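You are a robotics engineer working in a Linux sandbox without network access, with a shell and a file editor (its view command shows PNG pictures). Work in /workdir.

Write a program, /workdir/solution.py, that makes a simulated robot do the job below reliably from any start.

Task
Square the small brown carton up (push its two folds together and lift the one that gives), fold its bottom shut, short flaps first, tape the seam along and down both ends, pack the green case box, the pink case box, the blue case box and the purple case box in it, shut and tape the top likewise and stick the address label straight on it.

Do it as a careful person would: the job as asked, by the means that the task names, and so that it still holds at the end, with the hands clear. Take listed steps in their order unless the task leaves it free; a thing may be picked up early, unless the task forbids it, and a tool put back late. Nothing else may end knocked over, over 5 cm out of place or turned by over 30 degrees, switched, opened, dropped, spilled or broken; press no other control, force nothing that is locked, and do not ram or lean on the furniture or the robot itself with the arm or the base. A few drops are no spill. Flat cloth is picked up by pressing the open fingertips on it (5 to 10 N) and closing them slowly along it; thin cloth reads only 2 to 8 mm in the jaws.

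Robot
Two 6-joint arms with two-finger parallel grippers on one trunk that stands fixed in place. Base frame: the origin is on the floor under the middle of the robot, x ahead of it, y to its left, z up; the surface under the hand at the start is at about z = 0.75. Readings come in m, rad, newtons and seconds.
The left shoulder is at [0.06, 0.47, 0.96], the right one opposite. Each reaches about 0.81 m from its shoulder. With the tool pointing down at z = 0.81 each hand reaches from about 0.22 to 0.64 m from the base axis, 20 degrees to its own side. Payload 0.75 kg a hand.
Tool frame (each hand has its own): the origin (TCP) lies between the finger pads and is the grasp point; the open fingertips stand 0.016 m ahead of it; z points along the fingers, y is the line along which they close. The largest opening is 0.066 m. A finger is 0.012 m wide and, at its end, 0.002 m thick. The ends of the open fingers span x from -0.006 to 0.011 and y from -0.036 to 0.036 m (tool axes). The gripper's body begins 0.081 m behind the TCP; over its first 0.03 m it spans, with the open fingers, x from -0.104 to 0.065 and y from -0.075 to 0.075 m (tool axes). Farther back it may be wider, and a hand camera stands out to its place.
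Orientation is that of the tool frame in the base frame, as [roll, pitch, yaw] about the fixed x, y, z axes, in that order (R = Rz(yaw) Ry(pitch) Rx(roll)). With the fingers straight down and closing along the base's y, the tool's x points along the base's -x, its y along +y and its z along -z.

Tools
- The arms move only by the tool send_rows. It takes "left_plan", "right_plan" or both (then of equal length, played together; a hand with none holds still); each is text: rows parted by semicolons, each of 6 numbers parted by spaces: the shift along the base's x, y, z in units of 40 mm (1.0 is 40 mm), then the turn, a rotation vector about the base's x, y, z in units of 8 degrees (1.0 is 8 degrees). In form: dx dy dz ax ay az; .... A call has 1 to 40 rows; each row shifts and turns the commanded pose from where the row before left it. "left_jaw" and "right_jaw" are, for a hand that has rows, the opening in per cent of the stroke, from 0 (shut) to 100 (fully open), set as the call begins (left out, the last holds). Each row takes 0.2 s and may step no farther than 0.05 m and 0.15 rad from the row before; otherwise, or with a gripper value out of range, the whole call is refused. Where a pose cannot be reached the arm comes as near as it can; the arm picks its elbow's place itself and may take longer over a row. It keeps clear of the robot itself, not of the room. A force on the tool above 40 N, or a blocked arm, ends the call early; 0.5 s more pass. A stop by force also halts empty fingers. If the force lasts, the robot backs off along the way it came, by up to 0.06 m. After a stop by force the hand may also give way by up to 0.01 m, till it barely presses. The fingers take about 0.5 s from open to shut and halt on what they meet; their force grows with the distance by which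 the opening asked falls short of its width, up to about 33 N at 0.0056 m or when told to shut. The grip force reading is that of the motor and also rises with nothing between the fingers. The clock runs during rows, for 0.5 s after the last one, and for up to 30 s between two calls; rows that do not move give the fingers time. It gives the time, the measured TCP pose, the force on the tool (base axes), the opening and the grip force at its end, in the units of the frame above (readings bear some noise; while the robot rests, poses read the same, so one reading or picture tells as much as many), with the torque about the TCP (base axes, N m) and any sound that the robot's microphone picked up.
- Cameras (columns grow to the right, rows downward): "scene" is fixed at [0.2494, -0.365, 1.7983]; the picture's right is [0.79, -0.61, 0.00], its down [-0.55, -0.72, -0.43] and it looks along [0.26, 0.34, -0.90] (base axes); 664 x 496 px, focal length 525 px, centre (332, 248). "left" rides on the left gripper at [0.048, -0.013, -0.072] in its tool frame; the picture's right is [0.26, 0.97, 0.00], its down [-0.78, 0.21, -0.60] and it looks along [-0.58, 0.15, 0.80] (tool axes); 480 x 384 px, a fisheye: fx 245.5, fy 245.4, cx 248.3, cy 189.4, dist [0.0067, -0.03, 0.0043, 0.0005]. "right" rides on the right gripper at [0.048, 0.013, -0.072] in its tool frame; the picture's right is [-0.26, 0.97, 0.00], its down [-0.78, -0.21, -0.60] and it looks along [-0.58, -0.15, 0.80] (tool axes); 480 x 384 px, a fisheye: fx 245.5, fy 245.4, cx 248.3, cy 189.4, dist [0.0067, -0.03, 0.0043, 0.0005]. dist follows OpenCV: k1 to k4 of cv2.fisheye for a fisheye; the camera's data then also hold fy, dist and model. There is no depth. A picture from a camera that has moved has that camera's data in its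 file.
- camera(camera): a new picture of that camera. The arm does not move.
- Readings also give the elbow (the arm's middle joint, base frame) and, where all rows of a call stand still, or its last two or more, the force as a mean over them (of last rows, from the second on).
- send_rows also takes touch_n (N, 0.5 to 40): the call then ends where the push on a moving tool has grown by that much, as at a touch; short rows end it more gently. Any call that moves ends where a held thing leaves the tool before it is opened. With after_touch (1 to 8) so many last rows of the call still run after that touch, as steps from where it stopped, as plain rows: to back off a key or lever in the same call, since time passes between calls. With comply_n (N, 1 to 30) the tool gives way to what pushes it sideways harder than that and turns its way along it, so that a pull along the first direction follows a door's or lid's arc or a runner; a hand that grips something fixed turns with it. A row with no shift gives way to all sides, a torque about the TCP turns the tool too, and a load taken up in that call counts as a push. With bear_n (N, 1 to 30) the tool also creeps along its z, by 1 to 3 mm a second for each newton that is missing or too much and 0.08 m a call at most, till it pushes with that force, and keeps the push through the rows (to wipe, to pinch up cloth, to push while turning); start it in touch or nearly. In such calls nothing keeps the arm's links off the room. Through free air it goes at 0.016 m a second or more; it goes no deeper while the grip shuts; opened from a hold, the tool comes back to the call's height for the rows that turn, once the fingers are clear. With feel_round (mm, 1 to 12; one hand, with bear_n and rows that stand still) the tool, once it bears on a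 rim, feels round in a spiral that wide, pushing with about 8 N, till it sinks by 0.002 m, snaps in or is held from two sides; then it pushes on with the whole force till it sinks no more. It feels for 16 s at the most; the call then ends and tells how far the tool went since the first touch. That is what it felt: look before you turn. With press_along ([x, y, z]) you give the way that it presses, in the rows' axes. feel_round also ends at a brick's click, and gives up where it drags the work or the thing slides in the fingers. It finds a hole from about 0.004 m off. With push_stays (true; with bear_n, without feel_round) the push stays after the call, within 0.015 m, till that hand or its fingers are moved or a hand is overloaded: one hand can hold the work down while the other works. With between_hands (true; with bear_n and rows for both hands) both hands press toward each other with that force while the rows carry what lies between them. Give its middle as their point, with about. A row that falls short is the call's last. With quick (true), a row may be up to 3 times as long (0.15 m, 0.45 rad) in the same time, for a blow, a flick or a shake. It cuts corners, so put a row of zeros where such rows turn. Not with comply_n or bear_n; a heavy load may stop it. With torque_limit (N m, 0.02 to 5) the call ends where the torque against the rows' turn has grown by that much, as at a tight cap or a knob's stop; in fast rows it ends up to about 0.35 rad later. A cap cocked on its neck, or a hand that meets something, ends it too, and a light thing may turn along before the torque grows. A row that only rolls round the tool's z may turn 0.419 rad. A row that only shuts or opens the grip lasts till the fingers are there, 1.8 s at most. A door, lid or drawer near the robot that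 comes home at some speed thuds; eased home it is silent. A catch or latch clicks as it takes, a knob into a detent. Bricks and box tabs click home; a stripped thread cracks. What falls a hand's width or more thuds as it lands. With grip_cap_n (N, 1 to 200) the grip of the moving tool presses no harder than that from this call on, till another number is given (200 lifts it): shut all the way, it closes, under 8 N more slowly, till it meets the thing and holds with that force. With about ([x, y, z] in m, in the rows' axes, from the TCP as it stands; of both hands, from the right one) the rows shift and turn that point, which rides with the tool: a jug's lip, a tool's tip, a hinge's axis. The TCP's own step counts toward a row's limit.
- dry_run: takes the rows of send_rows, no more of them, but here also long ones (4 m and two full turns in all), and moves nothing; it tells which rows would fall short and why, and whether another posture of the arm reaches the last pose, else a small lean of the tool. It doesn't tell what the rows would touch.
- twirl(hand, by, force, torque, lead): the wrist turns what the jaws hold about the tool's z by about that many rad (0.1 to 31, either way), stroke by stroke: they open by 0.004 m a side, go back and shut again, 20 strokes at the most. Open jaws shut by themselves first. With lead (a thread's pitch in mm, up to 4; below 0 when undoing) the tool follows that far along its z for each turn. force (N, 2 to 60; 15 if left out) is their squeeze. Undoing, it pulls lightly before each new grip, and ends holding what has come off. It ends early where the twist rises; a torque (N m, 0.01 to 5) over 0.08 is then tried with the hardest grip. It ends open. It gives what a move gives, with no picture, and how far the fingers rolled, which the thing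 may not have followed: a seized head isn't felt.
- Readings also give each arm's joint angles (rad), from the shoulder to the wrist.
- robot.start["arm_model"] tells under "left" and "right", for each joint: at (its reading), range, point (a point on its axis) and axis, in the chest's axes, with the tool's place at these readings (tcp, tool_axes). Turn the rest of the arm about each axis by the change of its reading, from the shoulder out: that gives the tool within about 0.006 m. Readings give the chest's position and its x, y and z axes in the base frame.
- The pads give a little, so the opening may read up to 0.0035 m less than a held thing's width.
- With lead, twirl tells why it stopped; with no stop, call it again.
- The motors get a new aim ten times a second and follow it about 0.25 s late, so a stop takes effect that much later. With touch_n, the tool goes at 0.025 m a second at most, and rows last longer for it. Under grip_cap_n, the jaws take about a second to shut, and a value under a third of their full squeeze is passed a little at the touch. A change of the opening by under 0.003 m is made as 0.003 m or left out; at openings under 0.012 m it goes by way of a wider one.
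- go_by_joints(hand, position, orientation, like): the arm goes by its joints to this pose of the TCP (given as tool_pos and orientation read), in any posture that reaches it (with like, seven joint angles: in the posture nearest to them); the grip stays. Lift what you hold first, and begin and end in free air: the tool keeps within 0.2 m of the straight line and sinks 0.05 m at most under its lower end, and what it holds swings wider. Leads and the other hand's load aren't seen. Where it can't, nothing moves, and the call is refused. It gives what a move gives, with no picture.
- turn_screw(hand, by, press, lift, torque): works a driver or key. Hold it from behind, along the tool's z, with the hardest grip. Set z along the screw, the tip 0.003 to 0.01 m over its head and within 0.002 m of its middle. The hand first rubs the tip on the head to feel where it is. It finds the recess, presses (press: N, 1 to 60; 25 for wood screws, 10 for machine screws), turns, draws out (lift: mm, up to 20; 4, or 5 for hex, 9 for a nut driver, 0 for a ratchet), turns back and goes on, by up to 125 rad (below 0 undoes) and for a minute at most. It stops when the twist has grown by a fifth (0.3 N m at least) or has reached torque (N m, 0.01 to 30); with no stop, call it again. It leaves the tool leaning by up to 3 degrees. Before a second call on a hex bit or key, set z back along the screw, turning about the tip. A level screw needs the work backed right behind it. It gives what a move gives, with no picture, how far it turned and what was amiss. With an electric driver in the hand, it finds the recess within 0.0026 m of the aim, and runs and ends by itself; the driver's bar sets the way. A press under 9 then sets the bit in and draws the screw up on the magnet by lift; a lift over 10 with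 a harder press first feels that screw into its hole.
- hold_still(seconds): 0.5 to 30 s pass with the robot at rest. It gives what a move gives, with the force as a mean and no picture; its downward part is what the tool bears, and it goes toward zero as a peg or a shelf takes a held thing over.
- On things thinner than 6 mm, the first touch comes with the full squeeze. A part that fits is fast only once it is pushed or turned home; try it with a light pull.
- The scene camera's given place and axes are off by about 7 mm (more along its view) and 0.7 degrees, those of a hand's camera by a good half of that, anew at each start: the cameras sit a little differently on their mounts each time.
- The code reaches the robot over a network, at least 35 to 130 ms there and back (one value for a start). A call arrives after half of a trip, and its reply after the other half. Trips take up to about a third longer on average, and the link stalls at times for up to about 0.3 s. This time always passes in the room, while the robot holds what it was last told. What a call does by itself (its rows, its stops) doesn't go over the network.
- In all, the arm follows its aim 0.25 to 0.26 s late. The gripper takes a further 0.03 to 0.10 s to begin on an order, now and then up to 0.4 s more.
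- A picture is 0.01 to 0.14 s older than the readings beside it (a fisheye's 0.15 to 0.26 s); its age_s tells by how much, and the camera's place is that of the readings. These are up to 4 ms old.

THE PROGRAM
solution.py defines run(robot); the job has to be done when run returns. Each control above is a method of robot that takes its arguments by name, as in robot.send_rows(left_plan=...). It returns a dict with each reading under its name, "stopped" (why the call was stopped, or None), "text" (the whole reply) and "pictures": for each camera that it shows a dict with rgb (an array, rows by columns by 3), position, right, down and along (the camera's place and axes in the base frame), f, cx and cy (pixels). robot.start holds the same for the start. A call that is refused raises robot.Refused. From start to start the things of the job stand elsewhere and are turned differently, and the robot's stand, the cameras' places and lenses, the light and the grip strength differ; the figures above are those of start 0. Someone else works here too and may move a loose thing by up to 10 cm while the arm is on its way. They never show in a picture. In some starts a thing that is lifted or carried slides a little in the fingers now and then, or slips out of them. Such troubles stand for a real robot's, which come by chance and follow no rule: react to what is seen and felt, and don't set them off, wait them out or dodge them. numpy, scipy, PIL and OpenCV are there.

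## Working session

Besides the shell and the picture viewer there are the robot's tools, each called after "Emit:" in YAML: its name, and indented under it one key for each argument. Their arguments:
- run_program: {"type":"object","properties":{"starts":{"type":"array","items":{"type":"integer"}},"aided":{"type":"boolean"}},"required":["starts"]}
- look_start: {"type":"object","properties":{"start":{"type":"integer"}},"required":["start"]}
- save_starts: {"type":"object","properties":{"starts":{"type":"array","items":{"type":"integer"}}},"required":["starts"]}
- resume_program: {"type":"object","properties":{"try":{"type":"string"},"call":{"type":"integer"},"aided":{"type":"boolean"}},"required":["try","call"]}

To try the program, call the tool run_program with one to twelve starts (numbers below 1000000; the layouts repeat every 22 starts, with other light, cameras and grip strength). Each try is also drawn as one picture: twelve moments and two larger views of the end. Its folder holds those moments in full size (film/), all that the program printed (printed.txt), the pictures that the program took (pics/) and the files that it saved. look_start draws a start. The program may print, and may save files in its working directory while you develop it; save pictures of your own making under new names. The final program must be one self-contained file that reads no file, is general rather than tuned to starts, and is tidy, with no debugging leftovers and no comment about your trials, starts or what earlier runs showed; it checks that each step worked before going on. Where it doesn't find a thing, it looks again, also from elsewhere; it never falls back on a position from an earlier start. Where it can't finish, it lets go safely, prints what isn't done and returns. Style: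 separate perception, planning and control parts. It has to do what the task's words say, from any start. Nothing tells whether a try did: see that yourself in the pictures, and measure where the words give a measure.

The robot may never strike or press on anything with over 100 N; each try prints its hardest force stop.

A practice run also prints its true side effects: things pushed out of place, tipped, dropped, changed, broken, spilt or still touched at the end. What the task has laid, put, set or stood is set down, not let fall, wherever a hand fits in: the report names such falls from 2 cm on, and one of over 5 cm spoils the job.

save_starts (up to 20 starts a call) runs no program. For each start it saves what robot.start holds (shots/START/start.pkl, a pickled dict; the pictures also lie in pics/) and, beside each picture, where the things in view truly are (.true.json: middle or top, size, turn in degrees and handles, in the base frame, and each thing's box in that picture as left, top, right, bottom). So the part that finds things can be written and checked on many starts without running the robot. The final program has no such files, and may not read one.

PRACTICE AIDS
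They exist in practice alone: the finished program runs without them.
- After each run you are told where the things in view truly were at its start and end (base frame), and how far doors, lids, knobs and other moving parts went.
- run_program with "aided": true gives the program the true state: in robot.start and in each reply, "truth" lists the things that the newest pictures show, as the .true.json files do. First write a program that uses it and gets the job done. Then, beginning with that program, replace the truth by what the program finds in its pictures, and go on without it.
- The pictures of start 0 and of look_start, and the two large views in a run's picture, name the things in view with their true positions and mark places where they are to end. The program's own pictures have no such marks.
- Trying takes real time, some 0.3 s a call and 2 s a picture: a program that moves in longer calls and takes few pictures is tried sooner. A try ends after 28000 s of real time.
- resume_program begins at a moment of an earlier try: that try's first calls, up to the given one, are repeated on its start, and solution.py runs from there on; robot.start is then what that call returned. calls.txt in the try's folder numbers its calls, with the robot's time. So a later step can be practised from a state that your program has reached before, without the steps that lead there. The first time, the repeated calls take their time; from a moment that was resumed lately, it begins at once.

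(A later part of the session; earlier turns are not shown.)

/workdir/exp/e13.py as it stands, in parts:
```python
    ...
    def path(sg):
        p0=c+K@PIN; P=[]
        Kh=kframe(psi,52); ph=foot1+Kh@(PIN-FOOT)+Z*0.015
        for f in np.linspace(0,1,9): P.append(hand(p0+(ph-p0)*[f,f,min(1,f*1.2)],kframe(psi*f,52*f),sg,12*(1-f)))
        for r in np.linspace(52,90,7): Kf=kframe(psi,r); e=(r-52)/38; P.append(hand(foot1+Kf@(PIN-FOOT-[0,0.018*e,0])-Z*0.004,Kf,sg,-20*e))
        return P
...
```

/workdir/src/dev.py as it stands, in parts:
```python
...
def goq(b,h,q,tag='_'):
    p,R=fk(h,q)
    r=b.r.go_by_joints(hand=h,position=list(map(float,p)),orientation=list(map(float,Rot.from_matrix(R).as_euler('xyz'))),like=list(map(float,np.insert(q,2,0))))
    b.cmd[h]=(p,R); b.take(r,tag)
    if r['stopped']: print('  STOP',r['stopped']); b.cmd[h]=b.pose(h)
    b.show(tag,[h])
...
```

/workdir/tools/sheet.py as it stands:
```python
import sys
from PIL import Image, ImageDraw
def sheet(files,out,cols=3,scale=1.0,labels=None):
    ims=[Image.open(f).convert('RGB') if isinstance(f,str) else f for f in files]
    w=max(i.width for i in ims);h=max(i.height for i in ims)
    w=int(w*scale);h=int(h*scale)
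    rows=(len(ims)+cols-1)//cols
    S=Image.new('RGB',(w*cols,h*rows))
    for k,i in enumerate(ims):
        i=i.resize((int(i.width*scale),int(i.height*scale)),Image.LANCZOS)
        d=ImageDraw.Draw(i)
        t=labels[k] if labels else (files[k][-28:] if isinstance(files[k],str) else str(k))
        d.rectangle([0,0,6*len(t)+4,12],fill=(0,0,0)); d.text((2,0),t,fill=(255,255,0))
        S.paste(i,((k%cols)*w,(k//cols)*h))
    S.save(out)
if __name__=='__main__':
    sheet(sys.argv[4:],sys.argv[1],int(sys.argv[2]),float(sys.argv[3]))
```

```bash
cd /workdir; mkdir -p final; cat > final/a_geometry.py <<'E'
"""Squares up a flat carton, tapes its bottom, packs four boxes, tapes its top and labels it.

Parts: geometry and the arm's model; perception (edge models fitted to pictures);
planning (hand poses and free ways); control (moves, presses); the steps of the job.
Lengths are in metres, angles in degrees unless they are joint angles or rotation vectors.
"""
import itertools
import math

import cv2
import numpy as np
from scipy.spatial.transform import Rotation

# ======================================================================================
# Geometry
# ======================================================================================

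X, Y, Z = np.eye(3)
TABLE = 0.75
HANDS = ('left', 'right')
SIDE = {'left': 1, 'right': -1}
OTHER = {'left': 'right', 'right': 'left'}


class Trouble(Exception):
    """A step could not be done."""


def sin(a):
    return math.sin(math.radians(a))


def cos(a):
    return math.cos(math.radians(a))


def norm(v):
    return float(np.linalg.norm(v))


def unit(v):
    return np.asarray(v, float) / norm(v)


def level(v):
    return unit([v[0], v[1], 0.0])


def heading(v):
    return math.degrees(math.atan2(v[1], v[0]))


def wrap(a, period=360.0):
    return (a + period / 2) % period - period / 2


def rx(a):
    return np.array([[1, 0, 0], [0, cos(a), -sin(a)], [0, sin(a), cos(a)]])


def ry(a):
    return np.array([[cos(a), 0, sin(a)], [0, 1, 0], [-sin(a), 0, cos(a)]])


def rz(a):
    return np.array([[cos(a), -sin(a), 0], [sin(a), cos(a), 0], [0, 0, 1]])


def turn(vector):
    return cv2.Rodrigues(np.asarray(vector, float))[0]


def rotvec(R):
    return Rotation.from_matrix(R).as_rotvec()


def frame(z, y):
    """Axes with the given z, and y as near to the given one as can be."""
    z = unit(z)
    y = unit(y - z * np.dot(y, z))
    return np.column_stack([np.cross(y, z), y, z])


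# ---- The arms: six joints each, the last three meeting in the wrist ---------------------

UPPER_ARM = np.array([0.06, 0.0, 0.30])
FOREARM = 0.30
WRIST_TO_TCP = 0.20
LINK_TO_TOOL = np.array([[0, 0, 1], [0, 1, 0], [-1, 0, 0.0]])
JOINT_MIN = np.array([-3.054, -1.815, 0.035, -3.054, -1.832, -3.054])
JOINT_MAX = np.array([3.054, 1.221, 3.106, 3.054, 2.199, 3.054])


def shoulder(hand):
    return np.array([0.06, 0.47 * SIDE[hand], 0.96])


def chain(hand, q):
    """The tool's pose, and a point on each joint's axis with that axis."""
    way = -SIDE[hand]
    a = np.degrees(q)
    R1 = rz(way * a[0])
    elbow = shoulder(hand) + R1 @ ry(a[1]) @ UPPER_ARM
    R3 = R1 @ ry(a[1] + a[2] - 90)
    wrist = elbow + R3[:, 0] * FOREARM
    R4 = R3 @ rx(way * a[3])
    R6 = R4 @ ry(a[4]) @ rx(way * a[5])
    points = [shoulder(hand), shoulder(hand), elbow, wrist, wrist, wrist]
    axes = [way * Z, R1[:, 1], R1[:, 1], way * R3[:, 0], R4[:, 1], way * R6[:, 0]]
    return (wrist + R6[:, 0] * WRIST_TO_TCP, R6 @ LINK_TO_TOOL), points, axes


def fk(hand, q):
    return chain(hand, q)[0]


def stretch(hand, pose):
    """How far the wrist is from the shoulder."""
    return norm(pose[0] - WRIST_TO_TCP * pose[1][:, 2] - shoulder(hand))


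def ik(hand, pose):
    """All joint angles within range that give the pose, elbow up."""
    p, R = pose
    way = -SIDE[hand]
    w = p - WRIST_TO_TCP * R[:, 2] - shoulder(hand)
    out, far, upper = math.hypot(w[0], w[1]), norm(w), norm(UPPER_ARM)
    if not 0.05 < far < upper + FOREARM:
        return []
    rise = math.atan2(w[2], out) + math.acos((upper ** 2 + far ** 2 - FOREARM ** 2) / (2 * upper * far))
    q2 = math.pi / 2 - rise - math.atan2(UPPER_ARM[0], UPPER_ARM[2])
    dip = math.atan2(upper * math.sin(rise) - w[2], out - upper * math.cos(rise))
    M = (rz(heading(w)) @ ry(math.degrees(dip))).T @ R @ LINK_TO_TOOL.T
    found = []
    for g in (1, -1):
        q = np.array([way * math.radians(heading(w)), q2, dip + math.pi / 2 - q2,
                      way * math.atan2(g * M[1, 0], -g * M[2, 0]),
                      g * math.acos(np.clip(M[0, 0], -1, 1)),
                      way * math.atan2(g * M[0, 1], g * M[0, 2])])
        if (q >= JOINT_MIN).all() and (q <= JOINT_MAX).all():
            found.append(q)
    return found


E
cat > final/b_vision.py <<'E'
# ======================================================================================
# Perception: pictures, and edge models fitted to them
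# ======================================================================================

# Hues as (log red/green, log blue/green) under white light.
HUES = {'card': (0.20, -0.275), 'tape': (0.40, -0.80), 'red': (0.95, -0.06), 'green': (-0.65, -0.39),
        'pink': (0.37, 0.21), 'blue': (-0.36, 0.64), 'purple': (0.40, 0.73)}
HAND_CAMERA_DOUBT = np.array([0.05, 0.05, 0.05, 0.003, 0.003, 0.003])
SCENE_CAMERA_DOUBT = np.array([0.012, 0.012, 0.012, 0.008, 0.008, 0.008])


def ramp(x, low, high):
    return np.clip((x - low) / (high - low), 0, 1)


class View:
    """A picture with its lens and pose. `fix` (turn, shift) corrects the given pose; `trust` weighs it."""

    def __init__(self, picture):
        self.rgb = np.asarray(picture['rgb'])
        u, _, vt = np.linalg.svd(np.column_stack([picture['right'], picture['down'], picture['along']]))
        self.given = (np.array(picture['position'], float), u @ vt)
        self.focal = np.array([picture['f'], picture.get('fy', picture['f'])])
        self.middle = np.array([picture['cx'], picture['cy']]) - 0.5
        self.lens = np.array(picture['dist'], float) if picture.get('model') == 'fisheye' else None
        self.fix = np.zeros(6)
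        self.trust = np.diag((SCENE_CAMERA_DOUBT if self.lens is None else HAND_CAMERA_DOUBT) ** -2.0)
        self.colour = cv2.GaussianBlur(self.rgb.astype(np.float32), (0, 0), 0.7) + 4
        white, bright = self._white()
        self.hue = np.log(self.colour[..., ::2] / self.colour[..., 1:2]) - white
        self.light = self.colour.mean(2) / bright
        self.maps = {}

    def _white(self):
        c = self.colour[::4, ::4].reshape(-1, 3)
        light, hue = c.mean(1), np.log(c[:, ::2] / c[:, 1:2])
        usable = (light > 0.6 * np.percentile(light, 97)) & (c.max(1) < 257)
        white, bright = np.array([0.01, -0.07], np.float32), 180.0
        for radius in (0.17, 0.12, 0.08):
            near = usable & (np.linalg.norm(hue - white, axis=1) < radius)
            if near.sum() > 50:
                white, bright = np.median(hue[near], 0), np.percentile(light[near], 75)
        return white, bright

    def like(self, stuff):
        """For each pixel, from 0 to 1, how much it looks like that stuff."""
        if stuff not in self.maps:
            grey = 1 - ramp(np.linalg.norm(self.hue, axis=2), 0.16, 0.28)
            if stuff == 'dark':
                m = np.maximum(grey * (1 - ramp(self.light, 0.38, 0.50)), 1 - ramp(self.light, 0.10, 0.16))
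            elif stuff == 'white':
                m = grey * ramp(self.light, 0.55, 0.80)
            else:
                size = norm(HUES[stuff])
                a, b = unit(HUES[stuff])
                along = self.hue[..., 0] * a + self.hue[..., 1] * b
                across = np.abs(self.hue[..., 0] * b - self.hue[..., 1] * a) / np.maximum(along, 0.1)
                least = 0.62 if stuff == 'tape' else 0.45
                m = (ramp(along / size, least, least + 0.25) * (1 - ramp(across, 0.26, 0.42))
                     * ramp(self.light, 0.10, 0.18))
            self.maps[stuff] = m.astype(np.float32)
        return self.maps[stuff]

    def pose(self, fix=None):
        fix = self.fix if fix is None else fix
        return self.given[0] + fix[3:], turn(fix[:3]) @ self.given[1]

    def _bend(self, angle):
        k, a2 = self.lens, angle * angle
        return 1 + a2 * (k[0] + a2 * (k[1] + a2 * (k[2] + a2 * k[3])))

    def project(self, points, fix=None):
        place, axes = self.pose(fix)
        P = (np.asarray(points, float) - place) @ axes
        if self.lens is None:
            return P[..., :2] / np.maximum(P[..., 2:], 1e-6) * self.focal + self.middle
        r = np.maximum(np.hypot(P[..., 0], P[..., 1]), 1e-9)
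        angle = np.minimum(np.arctan2(r, P[..., 2]), 1.7)
        return P[..., :2] * (angle * self._bend(angle) / r)[..., None] * self.focal + self.middle

    def rays(self, pixels, fix=None):
        m = (np.asarray(pixels, float) - self.middle) / self.focal
        r = np.maximum(np.hypot(m[..., 0], m[..., 1]), 1e-9)
        angle = np.arctan(r) if self.lens is None else r
        if self.lens is not None:
            for _ in range(8):
                angle = np.minimum(r / self._bend(angle), 1.7)
        d = np.concatenate([m * (np.sin(angle) / r)[..., None], np.cos(angle)[..., None]], -1)
        return d @ self.pose(fix)[1].T

    def on_level(self, pixels, height):
        place, d = self.pose()[0], self.rays(pixels)
        return place + d * ((height - place[2]) / np.minimum(d[..., 2], -1e-3))[..., None]

    def shows(self, pixels, margin=4):
        rows, columns = self.light.shape
        inside = ((pixels > margin) & (pixels < [columns - 1 - margin, rows - 1 - margin])).all(-1)
        if self.lens is None:
            return inside
        return inside & (np.linalg.norm(pixels - self.middle, axis=-1) < 0.98 * self.focal[0])

    @staticmethod
    def read(image, pixels):
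        """The image's values at the pixels, between them where need be."""
        flat = np.asarray(pixels, np.float32).reshape(-1, 2)
        grid = np.resize(flat, (len(flat) // 1024 + 1, 1024, 2))
        values = cv2.remap(image, grid, None, cv2.INTER_LINEAR).reshape((-1,) + image.shape[2:])
        return values[:len(flat)].reshape(np.shape(pixels)[:-1] + image.shape[2:])


class Shape:
    """Flat four-sided panels, each as a corner and two sides at right angles, with stuff and thickness."""

    def __init__(self, panels):
        self.panels = np.array([p[:3] for p in panels], float)
        self.stuff = np.array([p[3] for p in panels] + [''])
        self.thick = np.array([p[4] for p in panels])
        normals = np.cross(self.panels[:, 1], self.panels[:, 2])
        self.normals = normals / np.linalg.norm(normals, axis=1, keepdims=True)

    def points(self, panel, where):
        p = self.panels[panel]
        return p[:, 0] + p[:, 1] * where[:, :1] + p[:, 2] * where[:, 1:]

    def cast(self, origin, rays):
        """For each ray the distance to the first panel that it meets, and which that is (-1: none)."""
        corner = self.panels[:, 0] - origin
        slope = rays @ self.normals.T
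        far = (corner * self.normals).sum(1) / np.where(np.abs(slope) < 1e-9, 1e-9, slope)
        hit = far > 0
        for side in (self.panels[:, 1], self.panels[:, 2]):
            share = (far * (rays @ side.T) - (corner * side).sum(1)) / (side * side).sum(1)
            hit &= (share >= 0) & (share <= 1)
        far = np.where(hit, far, np.inf)
        return far.min(1), np.where(hit.any(1), far.argmin(1), -1)

    def rims(self, spacing):
        """Points along all panels' edges: panel, place on it, and the edge's direction there."""
        panel, where, along = [], [], []
        for i, (_, u, v) in enumerate(self.panels):
            for axis, side in enumerate((u, v)):
                count = max(1, round(norm(side) / spacing))
                for end, k in itertools.product((0.0, 1.0), range(count)):
                    share = (k + 0.5) / count
                    panel.append(i)
                    where.append((end, share) if axis else (share, end))
                    along.append(side / norm(side))
        return np.array(panel), np.array(where), np.array(along)


def block(middle, axes, size, stuff):
    """The six panels of a solid block."""
    sides = axes.T * np.array(size)[:, None]
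    corner = middle - sides.sum(0) / 2
    return [(corner + sides[k] * end, sides[k - 1], sides[k - 2], stuff, 0.0) for k in range(3) for end in (0, 1)]


class Edges:
    """The edges of a shape that a view should show, with what lies on either side of them."""

    def __init__(self, view, shape, fix, spacing):
        place = view.pose(fix)[0]
        panel, where, along = shape.rims(spacing)
        points = shape.points(panel, where)
        pixels = view.project(points, fix)
        tangent = view.project(points + 0.001 * along, fix) - pixels
        across = tangent[:, ::-1] * [1, -1] / np.maximum(np.linalg.norm(tangent, axis=1, keepdims=True), 1e-9)
        far = np.linalg.norm(points - place, axis=1)
        open_to_view = shape.cast(place, (points - place) / far[:, None])[0] > far - 0.003
        rays = [view.rays(pixels + s * across, fix) for s in (-1.0, 1.0)]
        (far_a, a), (far_b, b) = [shape.cast(place, r) for r in rays]
        bent = np.abs((shape.normals[a] * shape.normals[b]).sum(1)) < 0.95
        apart = np.abs(np.minimum(far_a, 9) - np.minimum(far_b, 9)) > 0.015
        differ = shape.stuff[a] != shape.stuff[b]
        keep = open_to_view & view.shows(pixels) & (differ | ((a != b) & (bent | apart)))
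        outward = (rays[1] - rays[0]) * ((b < 0) * 1.0 - (a < 0))[:, None]
        lift = np.sign((outward * shape.normals[panel]).sum(1)) * shape.thick[panel] / 2
        self.view, self.panel, self.where, self.across = view, panel[keep], where[keep], across[keep]
        self.lift, self.sides = lift[keep], (shape.stuff[a][keep], shape.stuff[b][keep])
        self.outline = differ[keep]

    def points(self, shape):
        return shape.points(self.panel, self.where) + shape.normals[self.panel] * self.lift[:, None]

    def search(self, pixels, reach):
        """Across each edge: how far off the picture's edge is, how clear it is, and whether it can be seen."""
        view, steps = self.view, np.arange(-reach - 3, reach + 4)
        spots = pixels[:, None] + steps[None, :, None] * self.across[:, None]
        colour = np.log(view.read(view.colour, spots) + 10)
        change = np.linalg.norm(colour[:, 4:-2] - colour[:, 2:-4], axis=2)
        before, after = slice(1, -5), slice(5, -1)
        dark = view.read(view.like('dark'), spots)
        agrees = np.zeros(change.shape)
        for stuff in set(self.sides[0]) | set(self.sides[1]):
            if stuff:
                like = view.read(view.like(stuff), spots)
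                a, b = (self.sides[0] == stuff)[:, None], (self.sides[1] == stuff)[:, None]
                step = (like[:, before] - like[:, after]) * (a * 1.0 - b)
                agrees = np.maximum(agrees, np.where(a & b, like[:, before] * like[:, after], step))
        wanted = ((self.sides[0] == 'dark') | (self.sides[1] == 'dark'))[:, None]
        hidden = np.maximum(dark[:, before], dark[:, after]) * ~wanted
        score = agrees * (1 - hidden) * change / (change + 0.15) * np.exp(-0.4 * (steps[3:-3] / reach) ** 2)
        best = np.clip(score.argmax(1), 1, score.shape[1] - 2)
        row = np.arange(len(best))
        for _ in range(2):
            around = np.stack([change[row, best + k] for k in (-1, 0, 1)], 1)
            strength = np.maximum(score.max(1), 1e-6)
            best = np.clip(best + around.argmax(1) - 1, 1, score.shape[1] - 2)
        left, peak, right = [change[row, best + k] for k in (-1, 0, 1)]
        fraction = np.clip(0.5 * (right - left) / np.maximum(2 * peak - left - right, 1e-6), -0.6, 0.6)
        return best - reach + fraction, ramp(strength, 0.12, 0.35), hidden[:, reach] < 0.5


class Fit:
    """Numbers of a model fitted to views, along with the views' poses.

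    `build(numbers)` gives the Shape; `doubt` tells how far each number may be from `guess` (0: known).
    `match` is the share of the outline that lies on an edge in the pictures, `seen` its count of points."""

    def __init__(self, build, guess, doubt, views, start=None, spacing=0.008, reaches=(12, 8, 5, 3, 3)):
        self.build, self.views, self.spacing = build, views, spacing
        self.numbers = np.array(guess if start is None else start, float)
        self.free = np.flatnonzero(doubt)
        self.fixes = [v.fix.copy() for v in views]
        count = len(self.free)
        prior = np.zeros((count + 6 * len(views),) * 2)
        prior[:count, :count] = np.diag(np.array(doubt, float)[self.free] ** -2.0)
        for i, v in enumerate(views):
            prior[self._slot(i), self._slot(i)] = v.trust
        expected = np.concatenate([np.array(guess, float)[self.free]] + self.fixes)
        self.nudge = np.array(doubt, float) * 0.01
        for reach in reaches:
            self._improve(prior, expected, reach)

    def _slot(self, i):
        return slice(len(self.free) + 6 * i, len(self.free) + 6 * i + 6)

    def _improve(self, prior, expected, reach):
        shape = self.build(self.numbers)
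        nudged = [self.build(self.numbers + self.nudge * (np.arange(len(self.numbers)) == k)) for k in self.free]
        slopes, offs, weights, counted = [], [], [], []
        for i, (view, fix) in enumerate(zip(self.views, self.fixes)):
            edges = Edges(view, shape, fix, self.spacing)
            points = edges.points(shape)
            pixels = view.project(points, fix)
            off, clear, visible = edges.search(pixels, reach)
            slope = np.zeros((len(off), len(expected)))
            for j, k in enumerate(self.free):
                moved = view.project(edges.points(nudged[j]), fix)
                slope[:, j] = ((moved - pixels) * edges.across).sum(1) / self.nudge[k]
            for j, d in enumerate(np.eye(6) * 1e-5):
                slope[:, self._slot(i).start + j] = ((view.project(points, fix + d) - pixels) * edges.across).sum(1) / 1e-5
            slopes.append(slope)
            offs.append(off)
            weights.append(clear * np.where(edges.outline, 1.0, 0.35))
            counted.append(edges.outline & (visible | (clear > 0.5)))
        slope, off, weight, counted = [np.concatenate(a) for a in (slopes, offs, weights, counted)]
        state = np.concatenate([self.numbers[self.free]] + self.fixes)
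        step = np.zeros(len(state))
        for width in np.array([0.6, 0.4, 0.28, 0.2, 0.2]) * max(reach, 4):
            w = weight / (1 + ((off - slope @ step) / width) ** 2) ** 2 / max(1.3, width) ** 2
            information = slope.T @ (slope * w[:, None]) + prior
            step = np.linalg.solve(information, slope.T @ (w * off) + prior @ (expected - state))
        state += step
        self.numbers[self.free] = state[:len(self.free)]
        self.fixes = [state[self._slot(i)] for i in range(len(self.views))]
        self.covariance = np.linalg.inv(information)
        self.spread = np.zeros(len(self.numbers))
        self.spread[self.free] = np.sqrt(np.diag(self.covariance))[:len(self.free)]
        good = (np.abs(off - slope @ step) < 1.6) & (weight > 0.3) & counted
        self.seen = int(good.sum())
        self.match = self.seen / max(1, counted.sum())

    def teach(self, view):
        """Keeps what the fit has found out about that view's pose."""
        i = self.views.index(view)
        view.fix = self.fixes[i].copy()
        view.trust = np.linalg.inv(self.covariance[self._slot(i), self._slot(i)])


def slide_to_fit(view, shape, middle, shift, swing, step=0.008):
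    """The level shift and the turn about `middle` that lay the shape's outline best on the picture."""
    edges = Edges(view, shape, view.fix, 0.014)
    stuff = shape.stuff[0]
    way = ((edges.sides[0] == stuff) & (edges.sides[1] == '')) * 1.0 - ((edges.sides[1] == stuff) & (edges.sides[0] == ''))
    if np.count_nonzero(way) < 6:
        return np.zeros(3), 0.0
    points = edges.points(shape)[way != 0] - middle
    size = np.linalg.norm(points[:, :2], axis=1).max()
    blur = step * view.focal[0] / norm(middle - view.pose()[0]) * 0.6
    image = cv2.GaussianBlur(view.like(stuff), (0, 0), blur)
    out = (edges.across * way[:, None])[way != 0]
    pixels = view.project(points + middle)
    far = np.linalg.norm(points + middle - view.pose()[0], axis=1, keepdims=True)
    out = (view.rays(pixels + 1.2 * blur * out) - view.rays(pixels)) * far
    line = np.arange(-round(shift / step), round(shift / step) + 1) * step
    shifts = np.array([(a, b, 0) for a in line for b in line if math.hypot(a, b) <= shift + step / 2])
    turns = round(math.radians(swing) * size / step / 1.4)
    best = (-1.0, None)
    for angle in np.linspace(-swing, swing, 2 * turns + 1) if turns else [0.0]:
        inner, outer = [view.read(image, view.project(middle + (points + s * out) @ rz(angle).T + shifts[:, None]))
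                        for s in (-1, 1)]
        score = (inner - outer).mean(1) - 0.15 * np.linalg.norm(shifts, axis=1)
        if score.max() > best[0]:
            best = (float(score.max()), np.array([*shifts[score.argmax()][:2], angle]))
    return best[1], best[0]


E
cat > final/c_things.py <<'E'
# ---- The things of the job -------------------------------------------------------------

CARD = 0.0035
HALF_LENGTH, HALF_WIDTH = 0.120, 0.085
LONG_RIM, SHORT_RIM = 0.0505, 0.047
FLAP = 0.085
LEFT, NEAR, RIGHT, FAR = range(4)
BOX = np.array([0.100, 0.054, 0.038])
COLOURS = ('green', 'pink', 'blue', 'purple')


class Carton:
    """The carton's state as numbers: x, y, lift, yaw, roll, shear, then the four upper and four lower flaps.

    At roll 0 it stands on an end, its long way along the yawed y axis. At roll -90 it lies on a long wall with
    the 'upper' flaps toward the robot. Shear is 0 when square and near 90 when flat. A flap is at 0 in line
    with its wall and at 90 when shut. The lowest point lies `lift` above the table."""

    def __init__(self, numbers):
        self.numbers = np.array(numbers, float)
        x, y, lift, self.yaw, self.roll, self.shear = self.numbers[:6]
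        self.upper, self.lower = self.numbers[6:10], self.numbers[10:14]
        self.along, self.near, self.up = (rz(self.yaw) @ ry(self.roll) @ np.column_stack([Y, -X, Z])).T
        half_end = HALF_WIDTH * (self.near * cos(self.shear) - self.along * sin(self.shear))
        half_side = HALF_LENGTH * self.along
        panels = []
        for k, (middle, half) in enumerate(((half_side, half_end), (half_end, half_side),
                                            (-half_side, half_end), (-half_end, half_side))):
            rim = LONG_RIM if k in (NEAR, FAR) else SHORT_RIM
            out = unit(middle - unit(half) * np.dot(middle, unit(half)))
            panels.append((middle - half - self.up * rim + out * CARD / 2, 2 * half, 2 * rim * self.up))
            half = half - unit(half) * 0.003
            for end, angle in ((1, self.upper[k]), (-1, self.lower[k])):
                way = end * self.up * cos(angle) - out * sin(angle)
                face = out * cos(angle) + end * self.up * sin(angle)
                panels.append((middle - half + end * self.up * rim + face * CARD / 2, 2 * half, FLAP * way))
        lowest = min(c[2] + min(0, u[2]) + min(0, v[2]) - abs(unit(np.cross(u, v))[2]) * CARD / 2 for c, u, v in panels)
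        self.middle = np.array([x, y, TABLE + lift - lowest])
        self.shape = Shape([(self.middle + c, u, v, 'card', CARD) for c, u, v in panels])

    @classmethod
    def at(cls, place, yaw, roll=0, shear=0, upper=(0, 0, 0, 0), lower=(0, 0, 0, 0)):
        return cls([place[0], place[1], 0, yaw, roll, shear, *upper, *lower])


E
cat > tools/F.py <<'E'
import sys,json,pickle,glob,os,time
sys.path.insert(0,'/workdir/tools')
for f in sorted(glob.glob('/workdir/final/[a-y]_*.py')): exec(compile(open(f).read(),f,'exec'))
from PIL import Image
from sheet import sheet
np.set_printoptions(precision=4,suppress=True,linewidth=170)
def loadpic(path):
    d=json.load(open(path[:-4]+'.json')); d['rgb']=np.asarray(Image.open(path).convert('RGB')); return d
def truth(s):
    T={}
    for k in (s%22,s%22+22,s):
      for c in ['scene','left','right']:
        f=f'/workdir/shots/{k}/pics/000_{c}.true.json'
        if os.path.exists(f):
          for t in json.load(open(f))['things']: T[t['name']]=t
    return T
def flat_truth(T):
    t=T['small brown carton inside']; R=rz(t['yaw']+90); c=np.array(t['top'])+R@[0.045,-0.085,0]
    return Carton.at(c,t['yaw']+90,-90,-88)
def overlay(view,shape,fix=None,scale=2,img=None,sp=0.006):
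    fix=view.fix if fix is None else fix
    if img is None: img=cv2.resize(view.rgb,None,fx=scale,fy=scale,interpolation=cv2.INTER_CUBIC)
    e=Edges(view,shape,fix,sp); uv=(view.project(e.points(shape),fix)+0.5)*scale-0.5
    for p,o in zip(uv,e.outline): cv2.circle(img,tuple(np.round(p*8).astype(int)),9,(255,0,0) if o else (0,255,255),-1,cv2.LINE_AA,3)
    return img
E
python3 - <<'E'
exec(open('/workdir/tools/F.py').read())
T=truth(1); print(T['small brown carton inside']); C=flat_truth(T); print(C.middle); print(C.shape.panels[::3])
L=pickle.load(open('runs/013_start1/log.pkl','rb')); print(len(L),[ (l[0],list(l[1].get('pictures',{}))) for l in L[:8]])
E
```

```text
{'name': 'small brown carton inside', 'top': [0.435, -0.085, 0.838], 'size': [0.228, 0.158], 'yaw': -90.0}
[ 0.48   -0.17    0.7565]
[[[ 0.527  -0.1349  0.7612]
  [-0.      0.1699 -0.0059]
  [-0.094   0.      0.    ]]

 [[ 0.5305 -0.2051  0.7518]
  [ 0.      0.24    0.    ]
  [-0.101   0.      0.    ]]

 [[ 0.527  -0.375   0.7577]
  [-0.      0.1699 -0.0059]
  [-0.094   0.      0.    ]]

 [[ 0.5305 -0.3749  0.7612]
  [ 0.      0.24    0.    ]
  [-0.101   0.      0.    ]]]
151 [('start', ['scene', 'right', 'left']), ('_', []), ('_', []), ('_', []), ('', ['left']), ('', ['right']), ('_', []), ('_', [])]
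```

```bash
cd /workdir; ls; ls final tools exp src
```

```text
__pycache__
exp
final
mk.sh
pics
runs
shots
solution.py
src
start0
tools
view
exp:
cal.py
e1.py
e10.py
e11.py
e12.py
e13.py
e14.py
e15.py
e16.py
e17.py
e18.py
e19.py
e2.py
e20.py
e21.py
e22.py
e23.py
e24.py
e25.py
e26.py
e27.py
e28.py
e29.py
e3.py
e30.py
e31.py
e32.py
e33.py
e34.py
e35.py
e36.py
e4.py
e5.py
e6.py
e7.py
e8.py
e9.py

final:
a_geometry.py
b_vision.py
c_things.py

src:
base.py
cam.py
dev.py

tools:
F.py
T.py
crop.py
geo.py
jfit.py
jfit2.py
jfit3.py
mock.py
pics.py
sheet.py
tab.py
```

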